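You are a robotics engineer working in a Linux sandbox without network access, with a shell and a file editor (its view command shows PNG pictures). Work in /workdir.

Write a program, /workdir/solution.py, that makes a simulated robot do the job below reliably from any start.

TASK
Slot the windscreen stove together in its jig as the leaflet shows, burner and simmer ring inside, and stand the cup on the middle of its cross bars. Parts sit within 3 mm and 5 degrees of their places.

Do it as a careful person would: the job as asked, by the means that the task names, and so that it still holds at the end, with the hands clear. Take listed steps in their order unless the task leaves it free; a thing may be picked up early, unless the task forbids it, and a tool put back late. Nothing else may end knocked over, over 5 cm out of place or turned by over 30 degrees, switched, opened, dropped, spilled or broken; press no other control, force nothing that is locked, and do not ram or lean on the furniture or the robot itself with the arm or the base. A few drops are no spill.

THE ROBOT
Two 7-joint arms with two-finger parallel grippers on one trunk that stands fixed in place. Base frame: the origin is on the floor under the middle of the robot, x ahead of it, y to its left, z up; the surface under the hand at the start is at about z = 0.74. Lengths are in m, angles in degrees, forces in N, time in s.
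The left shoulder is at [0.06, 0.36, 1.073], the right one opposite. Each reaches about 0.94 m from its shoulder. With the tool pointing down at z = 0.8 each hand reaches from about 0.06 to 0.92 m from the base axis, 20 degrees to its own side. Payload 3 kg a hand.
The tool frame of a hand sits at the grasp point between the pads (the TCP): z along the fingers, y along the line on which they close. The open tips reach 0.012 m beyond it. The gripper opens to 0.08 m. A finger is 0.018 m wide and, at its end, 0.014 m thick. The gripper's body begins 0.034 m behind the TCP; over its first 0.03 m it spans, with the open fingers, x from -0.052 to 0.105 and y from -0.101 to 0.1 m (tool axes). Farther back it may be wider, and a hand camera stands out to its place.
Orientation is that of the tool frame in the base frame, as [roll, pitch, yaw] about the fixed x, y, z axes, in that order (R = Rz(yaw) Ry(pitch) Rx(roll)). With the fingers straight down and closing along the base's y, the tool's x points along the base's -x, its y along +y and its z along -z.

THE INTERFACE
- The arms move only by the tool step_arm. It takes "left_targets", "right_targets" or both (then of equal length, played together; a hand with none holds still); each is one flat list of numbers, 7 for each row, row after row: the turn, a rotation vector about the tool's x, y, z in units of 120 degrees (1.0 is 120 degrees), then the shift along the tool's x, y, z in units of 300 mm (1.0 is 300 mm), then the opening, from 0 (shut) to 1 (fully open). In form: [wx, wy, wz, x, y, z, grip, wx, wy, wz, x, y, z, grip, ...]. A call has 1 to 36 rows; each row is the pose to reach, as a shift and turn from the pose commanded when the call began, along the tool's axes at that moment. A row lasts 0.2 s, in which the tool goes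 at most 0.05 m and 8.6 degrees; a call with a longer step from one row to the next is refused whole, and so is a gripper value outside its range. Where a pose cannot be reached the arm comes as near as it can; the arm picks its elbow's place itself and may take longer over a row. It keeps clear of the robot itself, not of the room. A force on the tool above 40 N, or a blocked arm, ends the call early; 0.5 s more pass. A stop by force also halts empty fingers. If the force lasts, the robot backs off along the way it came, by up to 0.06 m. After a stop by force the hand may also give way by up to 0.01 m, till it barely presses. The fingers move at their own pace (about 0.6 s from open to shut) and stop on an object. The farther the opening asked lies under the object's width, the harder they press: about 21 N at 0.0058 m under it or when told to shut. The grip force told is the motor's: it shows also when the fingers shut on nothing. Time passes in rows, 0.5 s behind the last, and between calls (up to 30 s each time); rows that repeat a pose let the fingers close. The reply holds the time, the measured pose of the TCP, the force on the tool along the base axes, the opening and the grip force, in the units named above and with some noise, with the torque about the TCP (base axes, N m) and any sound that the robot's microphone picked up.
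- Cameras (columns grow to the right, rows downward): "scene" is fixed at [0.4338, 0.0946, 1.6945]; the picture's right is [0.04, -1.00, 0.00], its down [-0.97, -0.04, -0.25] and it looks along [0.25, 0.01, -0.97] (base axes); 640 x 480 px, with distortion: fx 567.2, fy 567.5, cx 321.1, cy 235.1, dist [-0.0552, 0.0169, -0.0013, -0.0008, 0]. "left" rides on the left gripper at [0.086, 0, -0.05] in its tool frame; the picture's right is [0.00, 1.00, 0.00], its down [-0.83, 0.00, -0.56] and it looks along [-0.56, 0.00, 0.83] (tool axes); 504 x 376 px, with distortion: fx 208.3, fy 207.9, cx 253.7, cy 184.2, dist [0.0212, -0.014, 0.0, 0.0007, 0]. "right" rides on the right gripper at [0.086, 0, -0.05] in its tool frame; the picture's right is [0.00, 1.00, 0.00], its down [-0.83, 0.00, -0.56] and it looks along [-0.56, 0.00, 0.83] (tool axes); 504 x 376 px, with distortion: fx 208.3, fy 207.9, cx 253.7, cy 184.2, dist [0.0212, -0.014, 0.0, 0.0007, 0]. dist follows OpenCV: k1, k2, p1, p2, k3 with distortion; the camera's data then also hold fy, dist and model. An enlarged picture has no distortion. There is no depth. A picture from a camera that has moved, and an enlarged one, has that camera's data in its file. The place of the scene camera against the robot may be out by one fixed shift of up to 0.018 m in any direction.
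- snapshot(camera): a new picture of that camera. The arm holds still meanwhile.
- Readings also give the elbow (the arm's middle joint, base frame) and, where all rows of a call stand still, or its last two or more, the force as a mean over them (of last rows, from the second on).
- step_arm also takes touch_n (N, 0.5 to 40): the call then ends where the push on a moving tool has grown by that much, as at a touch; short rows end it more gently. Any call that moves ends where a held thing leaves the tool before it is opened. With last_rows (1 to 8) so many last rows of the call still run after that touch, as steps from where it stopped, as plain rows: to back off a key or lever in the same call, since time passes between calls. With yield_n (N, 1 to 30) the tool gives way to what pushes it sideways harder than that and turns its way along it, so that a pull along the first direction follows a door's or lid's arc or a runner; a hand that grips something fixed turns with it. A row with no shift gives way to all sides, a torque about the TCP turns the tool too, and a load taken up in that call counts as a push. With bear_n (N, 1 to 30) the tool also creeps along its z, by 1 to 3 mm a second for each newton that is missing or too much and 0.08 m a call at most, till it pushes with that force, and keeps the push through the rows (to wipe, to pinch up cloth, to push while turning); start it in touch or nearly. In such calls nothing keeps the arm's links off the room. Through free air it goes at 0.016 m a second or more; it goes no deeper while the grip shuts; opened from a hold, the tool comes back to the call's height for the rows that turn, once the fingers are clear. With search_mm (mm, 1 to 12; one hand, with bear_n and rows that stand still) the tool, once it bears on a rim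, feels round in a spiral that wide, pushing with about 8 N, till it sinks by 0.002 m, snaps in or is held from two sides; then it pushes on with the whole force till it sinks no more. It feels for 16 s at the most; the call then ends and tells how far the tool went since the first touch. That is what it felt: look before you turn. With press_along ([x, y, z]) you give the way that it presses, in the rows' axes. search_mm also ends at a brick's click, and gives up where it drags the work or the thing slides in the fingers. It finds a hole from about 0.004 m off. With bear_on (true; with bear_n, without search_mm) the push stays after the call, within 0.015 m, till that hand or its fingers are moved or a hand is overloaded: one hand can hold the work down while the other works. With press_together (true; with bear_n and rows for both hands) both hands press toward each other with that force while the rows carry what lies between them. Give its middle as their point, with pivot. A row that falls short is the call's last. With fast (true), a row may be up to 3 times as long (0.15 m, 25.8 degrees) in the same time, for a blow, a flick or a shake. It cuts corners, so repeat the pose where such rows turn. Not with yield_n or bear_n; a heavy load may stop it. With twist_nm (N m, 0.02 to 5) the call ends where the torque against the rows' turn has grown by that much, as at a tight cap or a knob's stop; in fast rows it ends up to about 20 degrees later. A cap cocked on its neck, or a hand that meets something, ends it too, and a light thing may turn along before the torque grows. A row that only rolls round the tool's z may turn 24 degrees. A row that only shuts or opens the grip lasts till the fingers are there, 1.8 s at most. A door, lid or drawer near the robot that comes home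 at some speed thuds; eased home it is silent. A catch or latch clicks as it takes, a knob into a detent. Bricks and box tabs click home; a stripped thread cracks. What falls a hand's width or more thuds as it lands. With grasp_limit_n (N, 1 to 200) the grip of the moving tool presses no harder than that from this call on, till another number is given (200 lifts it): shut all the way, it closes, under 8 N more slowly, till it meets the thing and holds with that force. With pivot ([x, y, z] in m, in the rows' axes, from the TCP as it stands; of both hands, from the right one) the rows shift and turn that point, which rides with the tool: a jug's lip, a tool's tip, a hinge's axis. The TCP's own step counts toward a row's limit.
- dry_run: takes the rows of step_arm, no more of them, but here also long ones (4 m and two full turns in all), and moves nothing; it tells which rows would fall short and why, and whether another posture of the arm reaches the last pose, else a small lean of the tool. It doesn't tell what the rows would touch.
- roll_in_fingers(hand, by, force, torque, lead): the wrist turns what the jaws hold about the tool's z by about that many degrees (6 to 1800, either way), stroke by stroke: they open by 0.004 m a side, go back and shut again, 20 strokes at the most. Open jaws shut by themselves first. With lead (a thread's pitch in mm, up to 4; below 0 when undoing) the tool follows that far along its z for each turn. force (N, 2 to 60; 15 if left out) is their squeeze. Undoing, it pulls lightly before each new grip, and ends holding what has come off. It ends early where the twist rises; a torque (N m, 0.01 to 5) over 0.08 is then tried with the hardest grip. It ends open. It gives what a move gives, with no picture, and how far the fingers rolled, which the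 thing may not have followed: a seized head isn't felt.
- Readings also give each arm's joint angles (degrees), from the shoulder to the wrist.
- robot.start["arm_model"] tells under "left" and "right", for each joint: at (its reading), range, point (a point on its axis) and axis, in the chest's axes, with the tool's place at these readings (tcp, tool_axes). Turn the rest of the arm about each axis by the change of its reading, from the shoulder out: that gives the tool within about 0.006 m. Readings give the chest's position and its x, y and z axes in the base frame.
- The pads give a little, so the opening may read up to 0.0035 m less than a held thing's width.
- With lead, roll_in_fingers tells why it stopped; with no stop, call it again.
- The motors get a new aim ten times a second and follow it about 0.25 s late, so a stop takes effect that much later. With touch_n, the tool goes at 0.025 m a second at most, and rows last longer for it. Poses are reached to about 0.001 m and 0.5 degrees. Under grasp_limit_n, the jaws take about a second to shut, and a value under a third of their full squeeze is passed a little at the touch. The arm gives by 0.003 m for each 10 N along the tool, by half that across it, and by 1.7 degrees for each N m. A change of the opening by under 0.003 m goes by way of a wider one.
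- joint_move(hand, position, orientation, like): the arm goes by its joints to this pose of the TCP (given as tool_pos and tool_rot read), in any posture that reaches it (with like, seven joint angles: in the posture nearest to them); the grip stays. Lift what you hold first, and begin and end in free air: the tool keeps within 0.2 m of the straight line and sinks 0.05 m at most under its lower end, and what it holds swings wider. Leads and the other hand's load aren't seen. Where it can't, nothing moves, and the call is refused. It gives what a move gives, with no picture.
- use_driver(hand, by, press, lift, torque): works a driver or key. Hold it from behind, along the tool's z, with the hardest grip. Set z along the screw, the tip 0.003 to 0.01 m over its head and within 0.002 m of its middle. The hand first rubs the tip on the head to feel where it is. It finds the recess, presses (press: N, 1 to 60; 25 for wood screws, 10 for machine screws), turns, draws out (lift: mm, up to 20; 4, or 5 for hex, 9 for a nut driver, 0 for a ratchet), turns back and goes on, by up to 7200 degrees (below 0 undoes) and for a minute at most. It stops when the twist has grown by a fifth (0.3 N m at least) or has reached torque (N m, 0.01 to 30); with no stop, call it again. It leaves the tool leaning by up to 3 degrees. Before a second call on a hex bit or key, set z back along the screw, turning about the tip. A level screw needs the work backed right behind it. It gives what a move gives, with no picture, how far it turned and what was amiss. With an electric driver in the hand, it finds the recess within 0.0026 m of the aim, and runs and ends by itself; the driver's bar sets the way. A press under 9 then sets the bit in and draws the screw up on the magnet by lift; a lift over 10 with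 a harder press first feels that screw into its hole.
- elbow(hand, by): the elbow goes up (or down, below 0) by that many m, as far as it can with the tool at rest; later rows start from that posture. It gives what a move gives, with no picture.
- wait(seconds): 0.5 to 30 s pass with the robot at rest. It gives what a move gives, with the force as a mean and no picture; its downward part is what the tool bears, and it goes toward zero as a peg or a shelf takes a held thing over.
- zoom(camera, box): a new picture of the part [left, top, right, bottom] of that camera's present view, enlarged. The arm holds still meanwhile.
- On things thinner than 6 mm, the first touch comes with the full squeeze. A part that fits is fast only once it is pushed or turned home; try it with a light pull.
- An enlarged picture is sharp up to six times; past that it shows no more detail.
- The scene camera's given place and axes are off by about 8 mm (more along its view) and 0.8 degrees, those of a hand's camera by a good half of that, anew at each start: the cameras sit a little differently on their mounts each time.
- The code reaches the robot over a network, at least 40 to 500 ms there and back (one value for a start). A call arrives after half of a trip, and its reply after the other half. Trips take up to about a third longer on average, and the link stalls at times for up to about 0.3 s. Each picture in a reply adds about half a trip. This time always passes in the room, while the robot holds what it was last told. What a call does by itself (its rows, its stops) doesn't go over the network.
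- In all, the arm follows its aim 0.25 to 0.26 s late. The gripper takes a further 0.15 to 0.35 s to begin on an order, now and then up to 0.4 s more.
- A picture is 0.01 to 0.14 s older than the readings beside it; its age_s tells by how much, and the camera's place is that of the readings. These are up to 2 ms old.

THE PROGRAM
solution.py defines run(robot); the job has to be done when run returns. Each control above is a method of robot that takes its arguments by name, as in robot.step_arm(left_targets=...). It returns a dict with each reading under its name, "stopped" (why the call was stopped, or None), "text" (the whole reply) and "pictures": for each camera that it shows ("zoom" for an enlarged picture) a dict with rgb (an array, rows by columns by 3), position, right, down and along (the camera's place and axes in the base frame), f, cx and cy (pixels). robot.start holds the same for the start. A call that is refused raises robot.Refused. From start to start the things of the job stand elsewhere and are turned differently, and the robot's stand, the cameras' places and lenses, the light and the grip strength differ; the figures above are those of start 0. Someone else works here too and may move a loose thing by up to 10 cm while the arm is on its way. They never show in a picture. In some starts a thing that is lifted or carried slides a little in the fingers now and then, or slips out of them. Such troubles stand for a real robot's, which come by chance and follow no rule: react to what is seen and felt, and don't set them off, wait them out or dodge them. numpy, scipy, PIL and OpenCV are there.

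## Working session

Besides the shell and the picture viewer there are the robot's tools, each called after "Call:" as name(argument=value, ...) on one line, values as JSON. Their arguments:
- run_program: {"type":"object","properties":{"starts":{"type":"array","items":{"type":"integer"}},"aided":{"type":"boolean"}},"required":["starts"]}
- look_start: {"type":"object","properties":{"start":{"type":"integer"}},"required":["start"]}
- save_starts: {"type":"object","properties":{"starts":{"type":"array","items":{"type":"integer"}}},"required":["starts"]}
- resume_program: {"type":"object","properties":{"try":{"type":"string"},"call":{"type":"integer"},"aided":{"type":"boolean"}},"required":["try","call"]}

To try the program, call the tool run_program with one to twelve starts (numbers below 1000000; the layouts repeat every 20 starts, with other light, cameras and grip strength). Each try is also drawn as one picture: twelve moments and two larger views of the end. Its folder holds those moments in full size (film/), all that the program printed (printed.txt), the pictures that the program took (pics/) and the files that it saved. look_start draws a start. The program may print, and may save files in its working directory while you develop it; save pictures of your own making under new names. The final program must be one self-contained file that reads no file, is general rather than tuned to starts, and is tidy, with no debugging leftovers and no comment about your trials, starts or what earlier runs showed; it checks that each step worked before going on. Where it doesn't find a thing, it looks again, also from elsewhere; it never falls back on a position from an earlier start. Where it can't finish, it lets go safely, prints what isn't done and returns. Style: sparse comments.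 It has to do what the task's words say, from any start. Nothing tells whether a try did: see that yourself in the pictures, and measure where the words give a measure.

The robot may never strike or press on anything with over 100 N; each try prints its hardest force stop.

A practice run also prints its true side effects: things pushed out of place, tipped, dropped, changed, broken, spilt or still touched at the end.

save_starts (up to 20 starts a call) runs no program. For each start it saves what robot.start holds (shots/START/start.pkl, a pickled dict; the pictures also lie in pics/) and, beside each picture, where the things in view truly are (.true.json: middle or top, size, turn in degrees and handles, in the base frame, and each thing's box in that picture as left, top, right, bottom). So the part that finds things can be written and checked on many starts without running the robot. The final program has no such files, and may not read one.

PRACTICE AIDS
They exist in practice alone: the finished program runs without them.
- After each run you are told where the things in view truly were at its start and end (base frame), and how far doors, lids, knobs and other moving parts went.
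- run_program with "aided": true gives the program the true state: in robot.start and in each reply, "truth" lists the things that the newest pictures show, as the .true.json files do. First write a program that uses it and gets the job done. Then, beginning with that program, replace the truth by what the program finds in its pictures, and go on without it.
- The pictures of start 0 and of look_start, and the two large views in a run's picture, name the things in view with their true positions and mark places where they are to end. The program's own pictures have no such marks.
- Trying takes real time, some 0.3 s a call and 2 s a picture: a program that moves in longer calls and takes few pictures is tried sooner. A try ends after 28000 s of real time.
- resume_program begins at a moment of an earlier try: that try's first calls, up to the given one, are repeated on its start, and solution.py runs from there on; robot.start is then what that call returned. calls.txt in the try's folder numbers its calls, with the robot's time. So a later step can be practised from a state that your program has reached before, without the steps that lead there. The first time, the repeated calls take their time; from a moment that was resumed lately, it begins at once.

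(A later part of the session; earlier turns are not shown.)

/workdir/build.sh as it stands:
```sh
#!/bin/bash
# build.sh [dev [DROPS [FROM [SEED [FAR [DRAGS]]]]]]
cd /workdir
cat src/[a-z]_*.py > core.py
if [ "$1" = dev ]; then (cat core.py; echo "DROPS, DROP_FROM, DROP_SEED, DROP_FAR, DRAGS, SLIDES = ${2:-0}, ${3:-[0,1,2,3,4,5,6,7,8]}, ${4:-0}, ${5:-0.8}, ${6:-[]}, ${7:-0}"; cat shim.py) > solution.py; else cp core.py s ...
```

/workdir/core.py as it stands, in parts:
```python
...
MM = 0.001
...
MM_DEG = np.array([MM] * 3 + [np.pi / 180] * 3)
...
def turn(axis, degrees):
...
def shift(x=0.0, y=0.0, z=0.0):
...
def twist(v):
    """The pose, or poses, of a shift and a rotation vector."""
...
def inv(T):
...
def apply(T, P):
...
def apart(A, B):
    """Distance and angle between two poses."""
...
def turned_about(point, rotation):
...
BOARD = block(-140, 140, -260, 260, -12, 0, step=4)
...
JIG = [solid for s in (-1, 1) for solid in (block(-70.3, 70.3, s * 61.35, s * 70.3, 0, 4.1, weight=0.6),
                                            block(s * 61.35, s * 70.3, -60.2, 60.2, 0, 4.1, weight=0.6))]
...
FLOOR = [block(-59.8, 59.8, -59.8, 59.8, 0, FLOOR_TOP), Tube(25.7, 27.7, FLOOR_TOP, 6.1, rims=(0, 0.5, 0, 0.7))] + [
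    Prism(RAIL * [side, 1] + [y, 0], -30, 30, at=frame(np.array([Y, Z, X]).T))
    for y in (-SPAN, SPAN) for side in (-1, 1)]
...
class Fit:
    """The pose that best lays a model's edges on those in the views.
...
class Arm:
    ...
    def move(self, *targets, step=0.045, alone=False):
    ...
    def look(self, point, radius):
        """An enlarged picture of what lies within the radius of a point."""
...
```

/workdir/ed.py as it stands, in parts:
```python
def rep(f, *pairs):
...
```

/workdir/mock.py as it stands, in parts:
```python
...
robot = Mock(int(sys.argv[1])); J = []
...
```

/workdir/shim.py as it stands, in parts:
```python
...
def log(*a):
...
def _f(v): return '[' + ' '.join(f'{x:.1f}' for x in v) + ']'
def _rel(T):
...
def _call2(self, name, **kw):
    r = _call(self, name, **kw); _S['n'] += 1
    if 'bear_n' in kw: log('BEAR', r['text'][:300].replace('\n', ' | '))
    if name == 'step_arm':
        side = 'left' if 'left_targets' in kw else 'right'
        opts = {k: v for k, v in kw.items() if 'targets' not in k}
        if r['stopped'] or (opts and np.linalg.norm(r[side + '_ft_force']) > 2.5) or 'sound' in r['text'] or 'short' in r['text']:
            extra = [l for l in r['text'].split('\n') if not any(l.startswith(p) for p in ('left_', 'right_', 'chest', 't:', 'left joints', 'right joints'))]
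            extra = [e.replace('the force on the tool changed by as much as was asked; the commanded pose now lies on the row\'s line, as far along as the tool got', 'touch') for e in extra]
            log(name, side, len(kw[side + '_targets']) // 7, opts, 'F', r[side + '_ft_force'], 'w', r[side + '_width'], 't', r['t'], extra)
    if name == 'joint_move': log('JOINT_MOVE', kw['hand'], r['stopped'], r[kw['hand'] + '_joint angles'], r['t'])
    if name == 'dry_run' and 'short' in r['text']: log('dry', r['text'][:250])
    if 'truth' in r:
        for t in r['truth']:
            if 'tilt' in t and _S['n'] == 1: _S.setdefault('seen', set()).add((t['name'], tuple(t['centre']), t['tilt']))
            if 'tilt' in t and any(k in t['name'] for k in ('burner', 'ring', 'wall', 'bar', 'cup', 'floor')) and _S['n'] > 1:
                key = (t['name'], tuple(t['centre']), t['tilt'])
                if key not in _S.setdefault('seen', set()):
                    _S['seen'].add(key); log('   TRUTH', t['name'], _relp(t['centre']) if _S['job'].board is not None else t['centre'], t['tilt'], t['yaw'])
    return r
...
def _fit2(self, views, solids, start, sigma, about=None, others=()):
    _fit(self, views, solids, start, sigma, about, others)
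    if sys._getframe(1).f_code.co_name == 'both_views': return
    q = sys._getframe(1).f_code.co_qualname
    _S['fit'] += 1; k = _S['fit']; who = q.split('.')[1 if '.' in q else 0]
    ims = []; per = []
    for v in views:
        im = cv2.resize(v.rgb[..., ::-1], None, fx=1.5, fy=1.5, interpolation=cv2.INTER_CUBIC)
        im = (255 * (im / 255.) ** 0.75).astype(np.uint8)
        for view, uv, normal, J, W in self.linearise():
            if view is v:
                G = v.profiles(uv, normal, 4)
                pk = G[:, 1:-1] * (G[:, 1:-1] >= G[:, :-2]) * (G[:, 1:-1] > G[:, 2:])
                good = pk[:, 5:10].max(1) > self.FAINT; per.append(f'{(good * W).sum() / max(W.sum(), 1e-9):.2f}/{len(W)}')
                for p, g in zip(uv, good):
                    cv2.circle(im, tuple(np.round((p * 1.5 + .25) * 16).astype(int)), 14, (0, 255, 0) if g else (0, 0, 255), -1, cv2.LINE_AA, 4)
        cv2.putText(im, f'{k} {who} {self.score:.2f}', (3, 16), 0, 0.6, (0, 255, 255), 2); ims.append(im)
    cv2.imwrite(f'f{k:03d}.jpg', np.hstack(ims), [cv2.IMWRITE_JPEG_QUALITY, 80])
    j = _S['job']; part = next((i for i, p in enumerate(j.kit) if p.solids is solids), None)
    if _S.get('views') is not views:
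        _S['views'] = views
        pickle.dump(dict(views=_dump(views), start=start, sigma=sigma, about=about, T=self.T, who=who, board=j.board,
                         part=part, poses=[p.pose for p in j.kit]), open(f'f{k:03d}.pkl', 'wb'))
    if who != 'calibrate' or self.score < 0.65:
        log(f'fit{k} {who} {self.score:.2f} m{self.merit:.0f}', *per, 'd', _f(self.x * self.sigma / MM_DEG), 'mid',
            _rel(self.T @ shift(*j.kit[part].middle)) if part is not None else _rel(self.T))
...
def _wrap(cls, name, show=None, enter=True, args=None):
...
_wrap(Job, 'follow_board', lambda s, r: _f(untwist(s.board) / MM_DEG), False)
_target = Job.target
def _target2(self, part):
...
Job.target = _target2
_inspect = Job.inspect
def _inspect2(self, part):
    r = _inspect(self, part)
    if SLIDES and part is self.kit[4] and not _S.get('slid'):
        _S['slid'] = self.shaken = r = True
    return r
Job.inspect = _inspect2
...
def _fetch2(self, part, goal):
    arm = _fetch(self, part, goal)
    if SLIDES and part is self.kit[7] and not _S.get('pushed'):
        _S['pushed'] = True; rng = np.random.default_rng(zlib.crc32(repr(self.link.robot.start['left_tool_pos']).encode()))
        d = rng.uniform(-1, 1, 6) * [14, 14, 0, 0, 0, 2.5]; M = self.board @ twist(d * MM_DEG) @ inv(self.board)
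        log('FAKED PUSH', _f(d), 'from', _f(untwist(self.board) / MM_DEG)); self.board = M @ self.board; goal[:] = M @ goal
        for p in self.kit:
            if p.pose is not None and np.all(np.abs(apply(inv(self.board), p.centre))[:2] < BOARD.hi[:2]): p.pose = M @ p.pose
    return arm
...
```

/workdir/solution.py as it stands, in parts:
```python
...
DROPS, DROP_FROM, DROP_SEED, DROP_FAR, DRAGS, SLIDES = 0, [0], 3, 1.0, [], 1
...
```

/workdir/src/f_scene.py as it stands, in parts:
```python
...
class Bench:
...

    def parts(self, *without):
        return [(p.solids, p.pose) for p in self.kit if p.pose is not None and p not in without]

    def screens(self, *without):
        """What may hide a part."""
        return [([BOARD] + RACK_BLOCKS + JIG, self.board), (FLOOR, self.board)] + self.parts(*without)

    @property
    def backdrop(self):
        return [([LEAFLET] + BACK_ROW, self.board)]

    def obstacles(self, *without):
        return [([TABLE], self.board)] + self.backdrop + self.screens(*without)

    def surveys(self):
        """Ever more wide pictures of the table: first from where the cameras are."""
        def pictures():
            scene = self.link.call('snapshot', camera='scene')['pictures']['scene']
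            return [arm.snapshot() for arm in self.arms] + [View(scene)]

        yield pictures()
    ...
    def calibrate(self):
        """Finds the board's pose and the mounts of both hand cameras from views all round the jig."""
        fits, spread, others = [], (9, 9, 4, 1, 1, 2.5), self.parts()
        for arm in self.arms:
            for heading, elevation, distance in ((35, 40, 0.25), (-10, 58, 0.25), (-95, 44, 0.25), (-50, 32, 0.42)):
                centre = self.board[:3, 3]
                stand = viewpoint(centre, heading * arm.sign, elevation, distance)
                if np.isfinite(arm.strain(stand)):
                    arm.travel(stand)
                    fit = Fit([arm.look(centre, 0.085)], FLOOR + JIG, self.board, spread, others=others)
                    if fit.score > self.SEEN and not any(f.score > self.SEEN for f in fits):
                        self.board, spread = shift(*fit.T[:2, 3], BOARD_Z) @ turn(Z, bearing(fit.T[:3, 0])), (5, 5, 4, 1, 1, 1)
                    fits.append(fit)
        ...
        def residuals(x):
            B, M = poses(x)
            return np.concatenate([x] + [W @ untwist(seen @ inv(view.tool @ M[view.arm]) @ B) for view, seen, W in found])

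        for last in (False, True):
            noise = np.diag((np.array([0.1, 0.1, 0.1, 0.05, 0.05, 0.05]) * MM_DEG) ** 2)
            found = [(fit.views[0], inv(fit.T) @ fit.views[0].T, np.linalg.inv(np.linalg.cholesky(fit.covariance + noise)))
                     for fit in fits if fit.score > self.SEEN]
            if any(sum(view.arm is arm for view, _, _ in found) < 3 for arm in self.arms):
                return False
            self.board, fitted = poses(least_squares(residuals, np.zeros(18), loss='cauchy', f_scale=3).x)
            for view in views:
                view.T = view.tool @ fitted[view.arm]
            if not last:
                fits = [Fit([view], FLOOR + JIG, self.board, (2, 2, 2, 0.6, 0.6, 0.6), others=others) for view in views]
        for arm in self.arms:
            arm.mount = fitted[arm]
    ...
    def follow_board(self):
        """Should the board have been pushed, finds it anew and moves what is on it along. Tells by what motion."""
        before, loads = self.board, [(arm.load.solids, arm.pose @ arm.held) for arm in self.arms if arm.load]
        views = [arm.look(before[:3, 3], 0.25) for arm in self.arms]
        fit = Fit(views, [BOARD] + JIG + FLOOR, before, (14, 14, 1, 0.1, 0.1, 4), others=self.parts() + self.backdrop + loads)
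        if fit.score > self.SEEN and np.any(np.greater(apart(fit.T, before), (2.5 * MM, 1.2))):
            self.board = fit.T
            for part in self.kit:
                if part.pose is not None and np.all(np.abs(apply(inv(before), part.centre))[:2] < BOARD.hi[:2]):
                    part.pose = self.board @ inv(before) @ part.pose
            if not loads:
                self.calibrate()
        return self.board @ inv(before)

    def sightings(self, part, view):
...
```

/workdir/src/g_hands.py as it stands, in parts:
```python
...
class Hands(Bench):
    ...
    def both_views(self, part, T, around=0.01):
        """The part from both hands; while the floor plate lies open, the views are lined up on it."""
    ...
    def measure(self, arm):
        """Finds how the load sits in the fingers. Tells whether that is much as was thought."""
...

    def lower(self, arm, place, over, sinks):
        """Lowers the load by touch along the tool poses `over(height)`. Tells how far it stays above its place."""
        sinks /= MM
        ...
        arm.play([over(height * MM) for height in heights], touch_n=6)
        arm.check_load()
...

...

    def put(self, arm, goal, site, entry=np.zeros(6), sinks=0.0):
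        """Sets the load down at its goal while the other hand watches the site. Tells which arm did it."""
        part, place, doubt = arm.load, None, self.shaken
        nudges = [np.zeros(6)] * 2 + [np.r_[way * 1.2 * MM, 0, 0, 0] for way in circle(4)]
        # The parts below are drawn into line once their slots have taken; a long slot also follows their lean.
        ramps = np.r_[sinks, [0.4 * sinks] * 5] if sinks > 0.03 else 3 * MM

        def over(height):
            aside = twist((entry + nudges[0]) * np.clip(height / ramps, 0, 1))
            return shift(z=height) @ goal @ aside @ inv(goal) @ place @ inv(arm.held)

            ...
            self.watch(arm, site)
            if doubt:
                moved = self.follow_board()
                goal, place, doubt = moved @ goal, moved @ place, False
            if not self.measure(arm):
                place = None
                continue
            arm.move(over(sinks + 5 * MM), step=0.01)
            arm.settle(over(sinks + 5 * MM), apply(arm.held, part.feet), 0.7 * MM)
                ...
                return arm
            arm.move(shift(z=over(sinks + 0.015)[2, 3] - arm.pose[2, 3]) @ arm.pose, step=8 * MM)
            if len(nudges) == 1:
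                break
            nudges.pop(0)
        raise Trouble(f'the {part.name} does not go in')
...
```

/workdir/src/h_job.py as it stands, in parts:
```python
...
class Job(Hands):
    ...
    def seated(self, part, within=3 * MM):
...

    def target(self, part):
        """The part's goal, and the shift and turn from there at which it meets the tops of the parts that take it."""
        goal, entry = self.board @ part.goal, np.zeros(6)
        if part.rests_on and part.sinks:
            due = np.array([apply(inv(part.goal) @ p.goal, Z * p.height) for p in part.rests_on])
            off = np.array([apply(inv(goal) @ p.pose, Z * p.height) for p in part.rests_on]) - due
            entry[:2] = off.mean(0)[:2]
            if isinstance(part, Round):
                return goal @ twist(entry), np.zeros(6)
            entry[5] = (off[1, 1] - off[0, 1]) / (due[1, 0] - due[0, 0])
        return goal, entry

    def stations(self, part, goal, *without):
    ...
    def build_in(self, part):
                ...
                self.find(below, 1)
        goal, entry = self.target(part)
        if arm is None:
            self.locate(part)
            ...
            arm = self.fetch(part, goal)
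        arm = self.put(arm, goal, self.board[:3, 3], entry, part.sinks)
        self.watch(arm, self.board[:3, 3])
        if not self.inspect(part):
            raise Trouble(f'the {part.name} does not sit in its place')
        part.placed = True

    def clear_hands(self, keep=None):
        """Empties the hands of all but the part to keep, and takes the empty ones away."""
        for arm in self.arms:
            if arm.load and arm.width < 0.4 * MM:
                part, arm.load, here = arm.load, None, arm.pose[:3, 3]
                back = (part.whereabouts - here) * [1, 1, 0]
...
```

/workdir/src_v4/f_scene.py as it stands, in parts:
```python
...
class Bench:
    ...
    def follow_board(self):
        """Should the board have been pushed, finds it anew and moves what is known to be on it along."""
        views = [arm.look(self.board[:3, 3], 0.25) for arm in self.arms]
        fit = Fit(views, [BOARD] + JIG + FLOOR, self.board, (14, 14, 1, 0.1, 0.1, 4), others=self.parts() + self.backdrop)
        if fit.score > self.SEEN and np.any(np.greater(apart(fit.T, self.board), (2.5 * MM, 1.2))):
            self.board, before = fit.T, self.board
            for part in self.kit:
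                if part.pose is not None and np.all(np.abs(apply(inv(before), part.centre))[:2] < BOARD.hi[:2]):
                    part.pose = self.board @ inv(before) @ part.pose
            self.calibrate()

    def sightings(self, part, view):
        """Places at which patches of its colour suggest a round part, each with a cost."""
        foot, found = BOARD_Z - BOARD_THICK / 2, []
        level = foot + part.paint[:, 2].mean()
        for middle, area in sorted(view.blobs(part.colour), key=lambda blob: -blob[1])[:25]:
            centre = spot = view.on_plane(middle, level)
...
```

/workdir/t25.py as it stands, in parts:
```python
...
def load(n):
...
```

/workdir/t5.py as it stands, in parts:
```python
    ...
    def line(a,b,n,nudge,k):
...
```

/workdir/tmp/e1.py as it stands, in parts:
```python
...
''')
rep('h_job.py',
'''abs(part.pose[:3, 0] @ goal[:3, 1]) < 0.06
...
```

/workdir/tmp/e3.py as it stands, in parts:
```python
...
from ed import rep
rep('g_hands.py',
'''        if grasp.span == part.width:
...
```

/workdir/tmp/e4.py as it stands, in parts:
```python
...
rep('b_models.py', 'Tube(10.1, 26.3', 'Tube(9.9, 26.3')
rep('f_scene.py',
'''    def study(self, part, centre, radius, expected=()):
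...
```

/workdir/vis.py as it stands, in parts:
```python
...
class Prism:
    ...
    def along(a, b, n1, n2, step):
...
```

```bash
cd /workdir && python3 - <<'E'
from ed import rep
rep('g_hands.py', '''    def lower(self, arm, place, over, sinks):
''', '''    def entry(self, part):
        """The shift and turn from its place at which a part meets the tops of the parts that take it."""
        entry = np.zeros(6)
        if part.rests_on and part.sinks:
            due = np.array([apply(inv(part.goal) @ p.goal, Z * p.height) for p in part.rests_on])
            off = np.array([apply(inv(self.board @ part.goal) @ p.pose, Z * p.height) for p in part.rests_on]) - due
            entry[:2] = off.mean(0)[:2]
            if isinstance(part, Plate):
                entry[5] = (off[1, 1] - off[0, 1]) / (due[1, 0] - due[0, 0])
        return entry

    def follow_slide(self, wall):
        """Finds from where the cameras are how far a wall has slid along the rails."""
        views, others = self.both_views(wall, wall.pose, 0.02), self.screens(wall) + self.loads
        starts = [self.board @ shift(x * MM) @ wall.goal for x in range(-12, 13, 6)]
        fit = max((Fit(views, wall.solids, T, (2, 2, 1, 2.5, 1, 2), T @ shift(*wall.middle), others) for T in starts),
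                  key=lambda fit: fit.merit)
        if fit.score > self.CLEAR:
            wall.pose = fit.T

    def lower(self, arm, place, over, sinks):
''', '''    def put(self, arm, goal, site, entry=np.zeros(6), sinks=0.0):
''', '''    def put(self, arm, goal, site, sinks=0.0):
''', '''        part, place, doubt = arm.load, None, self.shaken
''', '''        part, place, doubt = arm.load, None, self.shaken
        walls = part.rests_on if isinstance(part, Plate) else []
''', '''            aside = twist((entry + nudges[0]) * np.clip(height / ramps, 0, 1))
''', '''            aside = twist((nudges[0] + (self.entry(part) if walls else 0)) * np.clip(height / ramps, 0, 1))
''', '''            if doubt:
                moved = self.follow_board()
                goal, place, doubt = moved @ goal, moved @ place, False
            if not self.measure(arm):
                place = None
                continue
''', '''            # Taking up a fallen part may have pushed the board.
            board = self.board
            if doubt:
                doubt = False
                self.follow_board()
            if self.board is not board or not self.measure(arm):
                goal, place = self.board @ inv(board) @ goal, None
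                continue
''', '''            if len(nudges) == 1:
                break
''', '''            for wall in walls:
                self.follow_slide(wall)
            if len(nudges) == 1:
                break
''')
rep('f_scene.py', '''        """Should the board have been pushed, finds it anew and moves what is on it along. Tells by what motion."""
        before, loads = self.board, [(arm.load.solids, arm.pose @ arm.held) for arm in self.arms if arm.load]
        views = [arm.look(before[:3, 3], 0.25) for arm in self.arms]
        fit = Fit(views, [BOARD] + JIG + FLOOR, before, (14, 14, 1, 0.1, 0.1, 4), others=self.parts() + self.backdrop + loads)
        if fit.score > self.SEEN and np.any(np.greater(apart(fit.T, before), (2.5 * MM, 1.2))):
            self.board = fit.T
            for part in self.kit:
                if part.pose is not None and np.all(np.abs(apply(inv(before), part.centre))[:2] < BOARD.hi[:2]):
                    part.pose = self.board @ inv(before) @ part.pose
            if not loads:
                self.calibrate()
        return self.board @ inv(before)
''', '''        """Should the board have been pushed, finds it anew and moves what is known to be on it along."""
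        def move_along():
            for part, T in riders.items():
                part.pose = self.board @ T

        riders = {p: inv(self.board) @ p.pose for p in self.kit
                  if p.pose is not None and np.all(np.abs(apply(inv(self.board), p.centre))[:2] < BOARD.hi[:2])}
        views, others = [arm.look(self.board[:3, 3], 0.25) for arm in self.arms], self.parts() + self.backdrop + self.loads
        fit = Fit(views, [BOARD] + JIG + FLOOR, self.board, (14, 14, 1, 0.1, 0.1, 4), others=others)
        if fit.score > self.SEEN and np.any(np.greater(apart(fit.T, self.board), (2.5 * MM, 1.2))):
            self.board = fit.T
            move_along()
            self.calibrate()
            move_along()
''', '''    def obstacles(self, *without):
''', '''    @property
    def loads(self):
        return [(arm.load.solids, arm.pose @ arm.held) for arm in self.arms if arm.load]

    def obstacles(self, *without):
''', '''        """Finds the board's pose and the mounts of both hand cameras from views all round the jig."""
        fits, spread, others = [], (9, 9, 4, 1, 1, 2.5), self.parts()
        for arm in self.arms:
''', '''        """Finds the board's pose and the camera mounts of the empty hands from views all round the jig."""
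        fits, spread, others = [], (9, 9, 4, 1, 1, 2.5), self.parts()
        empty = [arm for arm in self.arms if arm.load is None]
        for arm in empty:
''', "< 3 for arm in self.arms):", "< 3 for arm in empty):")
rep('h_job.py', '''    def target(self, part):
        """The part's goal, and the shift and turn from there at which it meets the tops of the parts that take it."""
        goal, entry = self.board @ part.goal, np.zeros(6)
        if part.rests_on and part.sinks:
            due = np.array([apply(inv(part.goal) @ p.goal, Z * p.height) for p in part.rests_on])
            off = np.array([apply(inv(goal) @ p.pose, Z * p.height) for p in part.rests_on]) - due
            entry[:2] = off.mean(0)[:2]
            if isinstance(part, Round):
                return goal @ twist(entry), np.zeros(6)
            entry[5] = (off[1, 1] - off[0, 1]) / (due[1, 0] - due[0, 0])
        return goal, entry
''', '''    def target(self, part):
        """The part's place. A round part is centred on the one that takes it."""
        return self.board @ part.goal @ twist(self.entry(part) * isinstance(part, Round))
''', "        goal, entry = self.target(part)\n", "        goal = self.target(part)\n",
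"self.board[:3, 3], entry, part.sinks)", "self.board[:3, 3], part.sinks)",
'''does not sit in its place')
        part.placed = True
''', '''does not sit in its place')
        part.placed = True
        if isinstance(part, Plate) and part.rests_on:
            # Its slots have drawn the other plates into line.
            for p in self.kit:
                if isinstance(p, Plate) and p.placed and not self.seated(p, 2.3 * MM):
                    p.pose = self.board @ p.goal
''')
s = open('shim.py').read()
a, b = s.index('_target = Job.target'), s.index('_inspect = Job.inspect')
s = s[:a] + '''def _rng(self): return np.random.default_rng(zlib.crc32(repr((self.link.robot.start['left_tool_pos'], DROP_SEED)).encode()))
_let_go = Job.let_go
def _let_go2(self, arm, *a):
    if SLIDES and arm.load is self.kit[4] and not _S.get('off'):
        rng = _rng(self); s = rng.choice([-1, 1]); a_, b_ = rng.permutation([4 * s, rng.choice([4, 4, 0, -4]) * s])
        _S['off'] = (a_, b_); c = (arm.pose @ arm.held)[:3, 3]
        M = shift(*self.board[:3, 0] * (a_ + b_) / 2 * MM) @ turned_about(c, turn(Z, np.degrees((a_ - b_) / 92)))
        log('FORCED SLIDE', a_, b_); arm.move(M @ arm.aim, step=0.001)
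    return _let_go(self, arm, *a)
Job.let_go = _let_go2
_wrap(Job, 'follow_slide', lambda s, r, p: _rel(p.pose @ shift(*p.middle)), False)
_lower = Job.lower
def _lower2(self, arm, *a):
    log('entry', arm.load.name, _f(self.entry(arm.load) / MM_DEG)); return _lower(self, arm, *a)
Job.lower = _lower2
''' + s[b:]
s = s.replace("        _S['slid'] = self.shaken = r = True\n", "        _S['slid'] = r = True\n        for p, x in zip(self.kit[2:4], _S['off']): p.pose = self.board @ shift(-x * MM) @ p.goal\n")
s = s.replace("        _S['pushed'] = True;", "        _S['pushed'] = self.shaken = True;")
s = s.replace("if 'tilt' in t and any(k", "if 'tilt' in t and any(k")
s = s.replace("    if who != 'calibrate' or", "    if who not in ('calibrate', 'follow_slide') or who == 'follow_slide' and self.score > .6 or who == 'calibrate' and")
open('shim.py', 'w').write(s)
E
./build.sh dev 0 "[0]" 3 1.0 "[]" 1; export OMP_NUM_THREADS=1; timeout 500 python3 mock.py 5 drop=4 | tail -8; sed -n '/def put/,/def free_spots/p' src/g_hands.py
```

```text
   trouble: 62 the left arm stopped: the held thing left the tool
   recover 62 second side wall
   recover done 2s
   hand_over 90
   hand_over done 2s
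['5', 'drop=4'] calls 205 pics 121 sim 475 real 69 off [0.4, 0.6, 0.3, 0.3, 0.4, 0.2, 0.3, 0.4, 0.1]
    def put(self, arm, goal, site, sinks=0.0):
        """Sets the load down at its goal while the other hand watches the site. Tells which arm did it."""
        part, place, doubt = arm.load, None, self.shaken
        walls = part.rests_on if isinstance(part, Plate) else []
        nudges = [np.zeros(6)] * 2 + [np.r_[way * 1.2 * MM, 0, 0, 0] for way in circle(4)]
        # The parts below are drawn into line once their slots have taken; a long slot also follows their lean.
        ramps = np.r_[sinks, [0.4 * sinks] * 5] if sinks > 0.03 else 3 * MM

        def over(height):
            aside = twist((nudges[0] + (self.entry(part) if walls else 0)) * np.clip(height / ramps, 0, 1))
            return shift(z=height) @ goal @ aside @ inv(goal) @ place @ inv(arm.held)

        for _ in range(12):
            if place is None:
                place = self.suits(arm, goal)
                if place is None:
                    arm = self.hand_over(arm, goal)
                    continue
                self.carry(arm, over(sinks + max(part.depth + 6 * MM, 0.026)))
            self.watch(arm, site)
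            # Taking up a fallen part may have pushed the board.
            board = self.board
            if doubt:
                doubt = False
                self.follow_board()
            if self.board is not board or not self.measure(arm):
                goal, place = self.board @ inv(board) @ goal, None
                continue
            arm.move(over(sinks + 5 * MM), step=0.01)
            arm.settle(over(sinks + 5 * MM), apply(arm.held, part.feet), 0.7 * MM)
            above = self.lower(arm, place, over, sinks)
            if abs(above) < 2.2 * MM:
                arm.settle(shift(z=above + 0.2 * MM) @ place @ inv(arm.held), apply(arm.held, part.feet), 0.9 * MM)
                self.let_go(arm)
                return arm
            arm.move(shift(z=over(sinks + 0.015)[2, 3] - arm.pose[2, 3]) @ arm.pose, step=8 * MM)
            for wall in walls:
                self.follow_slide(wall)
            if len(nudges) == 1:
                break
            nudges.pop(0)
        raise Trouble(f'the {part.name} does not go in')

    def free_spots(self, *without):
```

Call:
run_program(starts=[40,42,43,45,46,48,49,53], aided=true)

```text
start 40: the program ran to its end; ended at 465 s after 283 calls; force stops 0; side effects: none; picture: runs/039_start40/film.png
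truly, at the start (base frame, m): blue jet burner middle [0.785, 0.365, 0.762], turned 92.0 degrees; brass simmer ring middle [0.408, 0.247, 0.746], turned 87.0 degrees; silver side wall middle [0.755, 0.211, 0.784], turned 0.0 degrees; silver side wall middle [0.755, 0.261, 0.784], turned 0.0 degrees; black end wall middle [0.755, 0.309, 0.784], turned 0.0 degrees; black end wall middle [0.755, -0.031, 0.784], turned 0.0 degrees; brass cross bar middle [0.755, -0.08, 0.764], turned 0.0 degrees; red cross bar middle [0.755, -0.13, 0.764], turned 0.0 degrees; orange banded cup middle [0.524, 0.012, 0.777], turned -103.0 degrees; red lead middle [0.634, 0.51, 0.743]; red plug middle [0.752, 0.48, 0.746], turned -90.0 degrees; stove floor plate middle [0.695, 0.09, 0.76], turned -90.0 degrees; slot stove project board middle [0.695, 0.09, 0.752], turned -90.0 degrees; red plug middle [0.752, 0.54, 0.746], turned -90.0 degrees; grey lead middle [0.634, 0.65, 0.742]; grey plug middle [0.751, 0.62, 0.745], turned -90.0 degrees
truly, at the end (base frame, m): blue jet burner middle [0.695, 0.09, 0.77], turned -36.0 degrees; brass simmer ring middle [0.695, 0.09, 0.781], turned 97.0 degrees; silver side wall middle [0.695, 0.044, 0.787], turned 0.0 degrees; silver side wall middle [0.695, 0.136, 0.787], turned 0.0 degrees; black end wall middle [0.742, 0.091, 0.787], turned -90.0 degrees; black end wall middle [0.65, 0.091, 0.787], turned 90.0 degrees; brass cross bar middle [0.695, 0.091, 0.819], turned 90.0 degrees; red cross bar middle [0.696, 0.09, 0.819], turned 0.0 degrees; orange banded cup middle [0.695, 0.09, 0.862], turned -95.0 degrees; red lead middle [0.634, 0.51, 0.743]

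start 42: the program ran to its end; ended at 615 s after 355 calls; force stops 0; side effects: none; picture: runs/039_start42/film.png
truly, at the start (base frame, m): blue jet burner middle [0.851, -0.028, 0.762], turned -84.0 degrees; brass simmer ring middle [0.546, 0.065, 0.755], turned -1.0 degrees; silver side wall middle [0.755, 0.161, 0.784], turned 0.0 degrees; silver side wall middle [0.755, 0.211, 0.784], turned 0.0 degrees; black end wall middle [0.755, 0.259, 0.784], turned 0.0 degrees; black end wall middle [0.755, -0.081, 0.784], turned 0.0 degrees; brass cross bar middle [0.755, -0.13, 0.764], turned 0.0 degrees; red cross bar middle [0.755, -0.18, 0.764], turned 0.0 degrees; orange banded cup middle [0.744, -0.243, 0.778], turned 24.0 degrees; red lead middle [0.634, 0.46, 0.743]; red plug middle [0.752, 0.43, 0.746], turned -90.0 degrees; stove floor plate middle [0.695, 0.04, 0.76], turned -90.0 degrees; slot stove project board middle [0.695, 0.04, 0.752], turned -90.0 degrees; red plug middle [0.752, 0.49, 0.746], turned -90.0 degrees; grey lead middle [0.634, 0.6, 0.742]; grey plug middle [0.751, 0.57, 0.745], turned -90.0 degrees
truly, at the end (base frame, m): blue jet burner middle [0.695, 0.04, 0.77], turned -128.0 degrees; brass simmer ring middle [0.696, 0.04, 0.781], turned -38.0 degrees; silver side wall middle [0.695, -0.006, 0.787], turned 0.0 degrees; silver side wall middle [0.694, 0.086, 0.787], turned 0.0 degrees; black end wall middle [0.741, 0.04, 0.787], turned -90.0 degrees; black end wall middle [0.648, 0.041, 0.787], turned 90.0 degrees; brass cross bar middle [0.694, 0.041, 0.819], turned -90.0 degrees; red cross bar middle [0.694, 0.041, 0.819], turned 0.0 degrees; orange banded cup middle [0.695, 0.04, 0.862], turned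 -5.0 degrees; red lead middle [0.634, 0.46, 0.743]; grey lead middle [0.634, 0.6, 0.742]

start 43: the program ran to its end; ended at 460 s after 284 calls; force stops 0; side effects: none; picture: runs/039_start43/film.png
truly, at the start (base frame, m): blue jet burner middle [0.519, -0.129, 0.755], turned 169.0 degrees; brass simmer ring middle [0.65, 0.274, 0.746], turned -19.0 degrees; silver side wall middle [0.755, 0.061, 0.784], turned 0.0 degrees; silver side wall middle [0.755, 0.111, 0.784], turned 0.0 degrees; black end wall middle [0.755, 0.159, 0.784], turned 0.0 degrees; black end wall middle [0.755, -0.181, 0.784], turned 0.0 degrees; brass cross bar middle [0.755, -0.23, 0.764], turned 0.0 degrees; red cross bar middle [0.755, -0.28, 0.764], turned 0.0 degrees; orange banded cup middle [0.54, -0.006, 0.779], turned -39.0 degrees; red lead middle [0.634, 0.36, 0.743]; stove floor plate middle [0.695, -0.06, 0.76], turned -90.0 degrees; slot stove project board middle [0.695, -0.06, 0.752], turned -90.0 degrees; red plug middle [0.752, 0.33, 0.746], turned -90.0 degrees
truly, at the end (base frame, m): blue jet burner middle [0.695, -0.059, 0.77], turned -156.0 degrees; brass simmer ring middle [0.695, -0.06, 0.781], turned -20.0 degrees; silver side wall middle [0.695, -0.105, 0.787], turned 0.0 degrees; silver side wall middle [0.695, -0.013, 0.787], turned 0.0 degrees; black end wall middle [0.649, -0.059, 0.787], turned -90.0 degrees; black end wall middle [0.741, -0.059, 0.787], turned 90.0 degrees; brass cross bar middle [0.695, -0.059, 0.819], turned 90.0 degrees; red cross bar middle [0.695, -0.059, 0.819], turned 0.0 degrees; orange banded cup middle [0.694, -0.06, 0.862], turned -59.0 degrees; grey lead middle [0.634, 0.5, 0.742]; red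 lead middle [0.634, 0.36, 0.743]

start 45: the program ran to its end; ended at 483 s after 267 calls; force stops 0; side effects: none; picture: runs/039_start45/film.png
truly, at the start (base frame, m): blue jet burner middle [0.632, 0.12, 0.767], turned 86.0 degrees; brass simmer ring middle [0.601, 0.215, 0.757], turned 116.0 degrees; silver side wall middle [0.805, 0.161, 0.784], turned 0.0 degrees; silver side wall middle [0.805, 0.211, 0.784], turned 0.0 degrees; black end wall middle [0.805, 0.259, 0.784], turned 0.0 degrees; black end wall middle [0.805, -0.081, 0.784], turned 0.0 degrees; brass cross bar middle [0.805, -0.13, 0.764], turned 0.0 degrees; red cross bar middle [0.805, -0.18, 0.764], turned 0.0 degrees; orange banded cup middle [0.782, -0.273, 0.771], turned -83.0 degrees; red lead middle [0.684, 0.46, 0.743]; red plug middle [0.802, 0.43, 0.746], turned -90.0 degrees; red plug middle [0.802, 0.49, 0.746], turned -90.0 degrees; grey lead middle [0.684, 0.6, 0.742]; stove floor plate middle [0.745, 0.04, 0.76], turned -90.0 degrees
truly, at the end (base frame, m): blue jet burner middle [0.745, 0.04, 0.77], turned 85.0 degrees; brass simmer ring middle [0.746, 0.04, 0.781], turned 45.0 degrees; silver side wall middle [0.745, -0.005, 0.787], turned 0.0 degrees; silver side wall middle [0.745, 0.087, 0.787], turned 0.0 degrees; black end wall middle [0.79, 0.041, 0.787], turned -90.0 degrees; black end wall middle [0.699, 0.041, 0.787], turned 90.0 degrees; brass cross bar middle [0.745, 0.041, 0.819], turned 90.0 degrees; red cross bar middle [0.745, 0.041, 0.819], turned 0.0 degrees; orange banded cup middle [0.744, 0.041, 0.862], turned -97.0 degrees

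start 46: the program ran to its end; ended at 539 s after 279 calls; force stops 0; side effects: none; picture: runs/039_start46/film.png
truly, at the start (base frame, m): blue jet burner middle [0.472, -0.147, 0.755], turned -173.0 degrees; brass simmer ring middle [0.765, -0.045, 0.758], turned 129.0 degrees; silver side wall middle [0.705, 0.061, 0.784], turned 0.0 degrees; silver side wall middle [0.705, 0.111, 0.784], turned 0.0 degrees; black end wall middle [0.705, 0.159, 0.784], turned 0.0 degrees; black end wall middle [0.705, -0.181, 0.784], turned 0.0 degrees; brass cross bar middle [0.705, -0.23, 0.764], turned 0.0 degrees; red cross bar middle [0.705, -0.28, 0.764], turned 0.0 degrees; orange banded cup middle [0.491, -0.037, 0.78], turned -134.0 degrees; stove floor plate middle [0.645, -0.06, 0.76], turned -90.0 degrees; slot stove project board middle [0.645, -0.06, 0.752], turned -90.0 degrees; red lead middle [0.584, 0.36, 0.743]; red plug middle [0.702, 0.33, 0.746], turned -90.0 degrees; red plug middle [0.702, 0.39, 0.746], turned -90.0 degrees; grey lead middle [0.584, 0.5, 0.742]
truly, at the end (base frame, m): blue jet burner middle [0.644, -0.059, 0.77], turned -131.0 degrees; brass simmer ring middle [0.644, -0.059, 0.781], turned 151.0 degrees; silver side wall middle [0.645, -0.105, 0.787], turned 0.0 degrees; silver side wall middle [0.645, -0.013, 0.787], turned 0.0 degrees; black end wall middle [0.599, -0.059, 0.787], turned -90.0 degrees; black end wall middle [0.691, -0.059, 0.787], turned 90.0 degrees; brass cross bar middle [0.645, -0.059, 0.819], turned 90.0 degrees; red cross bar middle [0.645, -0.059, 0.819], turned 1.0 degrees; orange banded cup middle [0.644, -0.059, 0.862], turned -160.0 degrees; grey lead middle [0.584,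 0.5, 0.742]; red lead middle [0.584, 0.36, 0.743]

start 48: the program ran to its end; ended at 447 s after 283 calls; force stops 0; side effects: none; picture: runs/039_start48/film.png
truly, at the start (base frame, m): blue jet burner middle [0.768, -0.041, 0.767], turned 122.0 degrees; brass simmer ring middle [0.52, -0.119, 0.758], turned 103.0 degrees; silver side wall middle [0.705, 0.061, 0.784], turned 0.0 degrees; silver side wall middle [0.705, 0.111, 0.784], turned 0.0 degrees; black end wall middle [0.705, 0.159, 0.784], turned 0.0 degrees; black end wall middle [0.705, -0.181, 0.784], turned 0.0 degrees; brass cross bar middle [0.705, -0.23, 0.764], turned 0.0 degrees; red cross bar middle [0.705, -0.28, 0.764], turned 0.0 degrees; orange banded cup middle [0.598, 0.127, 0.783], turned 95.0 degrees; red lead middle [0.584, 0.36, 0.743]; stove floor plate middle [0.645, -0.06, 0.76], turned -90.0 degrees; slot stove project board middle [0.645, -0.06, 0.752], turned -90.0 degrees; red plug middle [0.702, 0.33, 0.746], turned -90.0 degrees; red plug middle [0.702, 0.39, 0.746], turned -90.0 degrees; grey lead middle [0.584, 0.5, 0.742]; grey plug middle [0.701, 0.47, 0.745], turned -90.0 degrees
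truly, at the end (base frame, m): blue jet burner middle [0.645, -0.06, 0.77], turned 141.0 degrees; brass simmer ring middle [0.645, -0.06, 0.781], turned 120.0 degrees; silver side wall middle [0.645, -0.106, 0.787], turned 0.0 degrees; silver side wall middle [0.646, -0.014, 0.787], turned 0.0 degrees; black end wall middle [0.599, -0.061, 0.787], turned -91.0 degrees; black end wall middle [0.691, -0.061, 0.787], turned 90.0 degrees; brass cross bar middle [0.646, -0.061, 0.819], turned 90.0 degrees; red cross bar middle [0.645, -0.061, 0.819], turned 0.0 degrees; orange banded cup middle [0.646, -0.059, 0.862], turned 60.0 degrees; grey lead middle [0.584, 0.5, 0.742]; red lead middle [0.584, 0.36, 0.743]

start 49: the program ran to its end; ended at 439 s after 299 calls; force stops 0; side effects: none; picture: runs/039_start49/film.png
truly, at the start (base frame, m): blue jet burner middle [0.775, 0.012, 0.767], turned -89.0 degrees; brass simmer ring middle [0.576, 0.413, 0.748], turned 129.0 degrees; silver side wall middle [0.705, 0.161, 0.784], turned 0.0 degrees; silver side wall middle [0.705, 0.211, 0.784], turned 0.0 degrees; black end wall middle [0.705, 0.259, 0.784], turned 0.0 degrees; black end wall middle [0.705, -0.081, 0.784], turned 0.0 degrees; brass cross bar middle [0.705, -0.13, 0.764], turned 0.0 degrees; red cross bar middle [0.705, -0.18, 0.764], turned 0.0 degrees; orange banded cup middle [0.475, -0.008, 0.771], turned 49.0 degrees; red lead middle [0.584, 0.46, 0.743]; red plug middle [0.702, 0.43, 0.746], turned -90.0 degrees; red plug middle [0.702, 0.49, 0.746], turned -90.0 degrees; stove floor plate middle [0.645, 0.04, 0.76], turned -90.0 degrees; slot stove project board middle [0.645, 0.04, 0.752], turned -90.0 degrees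; grey lead middle [0.584, 0.6, 0.742]
truly, at the end (base frame, m): blue jet burner middle [0.644, 0.04, 0.77], turned -47.0 degrees; brass simmer ring middle [0.645, 0.04, 0.781], turned 153.0 degrees; silver side wall middle [0.645, -0.006, 0.787], turned 0.0 degrees; silver side wall middle [0.645, 0.086, 0.787], turned 0.0 degrees; black end wall middle [0.691, 0.04, 0.787], turned -90.0 degrees; black end wall middle [0.599, 0.04, 0.787], turned 90.0 degrees; brass cross bar middle [0.645, 0.04, 0.819], turned 90.0 degrees; red cross bar middle [0.645, 0.04, 0.819], turned 0.0 degrees; orange banded cup middle [0.645, 0.041, 0.862], turned 67.0 degrees; red lead middle [0.584, 0.46, 0.743]; grey lead middle [0.584, 0.6, 0.742]

start 53: the program ran to its end; ended at 434 s after 287 calls; force stops 0; side effects: none; picture: runs/039_start53/film.png
truly, at the start (base frame, m): blue jet burner middle [0.478, 0.018, 0.755], turned 46.0 degrees; brass simmer ring middle [0.699, 0.298, 0.746], turned 113.0 degrees; silver side wall middle [0.705, 0.111, 0.784], turned 0.0 degrees; silver side wall middle [0.705, 0.161, 0.784], turned 0.0 degrees; black end wall middle [0.705, 0.209, 0.784], turned 0.0 degrees; black end wall middle [0.705, -0.131, 0.784], turned 0.0 degrees; brass cross bar middle [0.705, -0.18, 0.764], turned 0.0 degrees; red cross bar middle [0.705, -0.23, 0.764], turned 0.0 degrees; orange banded cup middle [0.541, -0.186, 0.783], turned 89.0 degrees; grey lead middle [0.584, 0.55, 0.742]; stove floor plate middle [0.645, -0.01, 0.76], turned -90.0 degrees; grey plug middle [0.701, 0.58, 0.745], turned -90.0 degrees; slot stove project board middle [0.645, -0.01, 0.752], turned -90.0 degrees; grey plug middle [0.701, 0.52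, 0.745], turned -90.0 degrees; red lead middle [0.584, 0.41, 0.743]; red plug middle [0.702, 0.44, 0.746], turned -90.0 degrees
truly, at the end (base frame, m): blue jet burner middle [0.645, -0.01, 0.77], turned -10.0 degrees; brass simmer ring middle [0.645, -0.01, 0.781], turned 161.0 degrees; silver side wall middle [0.644, -0.056, 0.787], turned 0.0 degrees; silver side wall middle [0.644, 0.036, 0.787], turned 0.0 degrees; black end wall middle [0.598, -0.01, 0.787], turned -90.0 degrees; black end wall middle [0.691, -0.009, 0.787], turned 90.0 degrees; brass cross bar middle [0.644, -0.01, 0.819], turned 90.0 degrees; red cross bar middle [0.644, -0.009, 0.819], turned 0.0 degrees; orange banded cup middle [0.645, -0.009, 0.862], turned 93.0 degrees; red lead middle [0.584, 0.41, 0.743]; grey lead middle [0.584, 0.55, 0.742]
```

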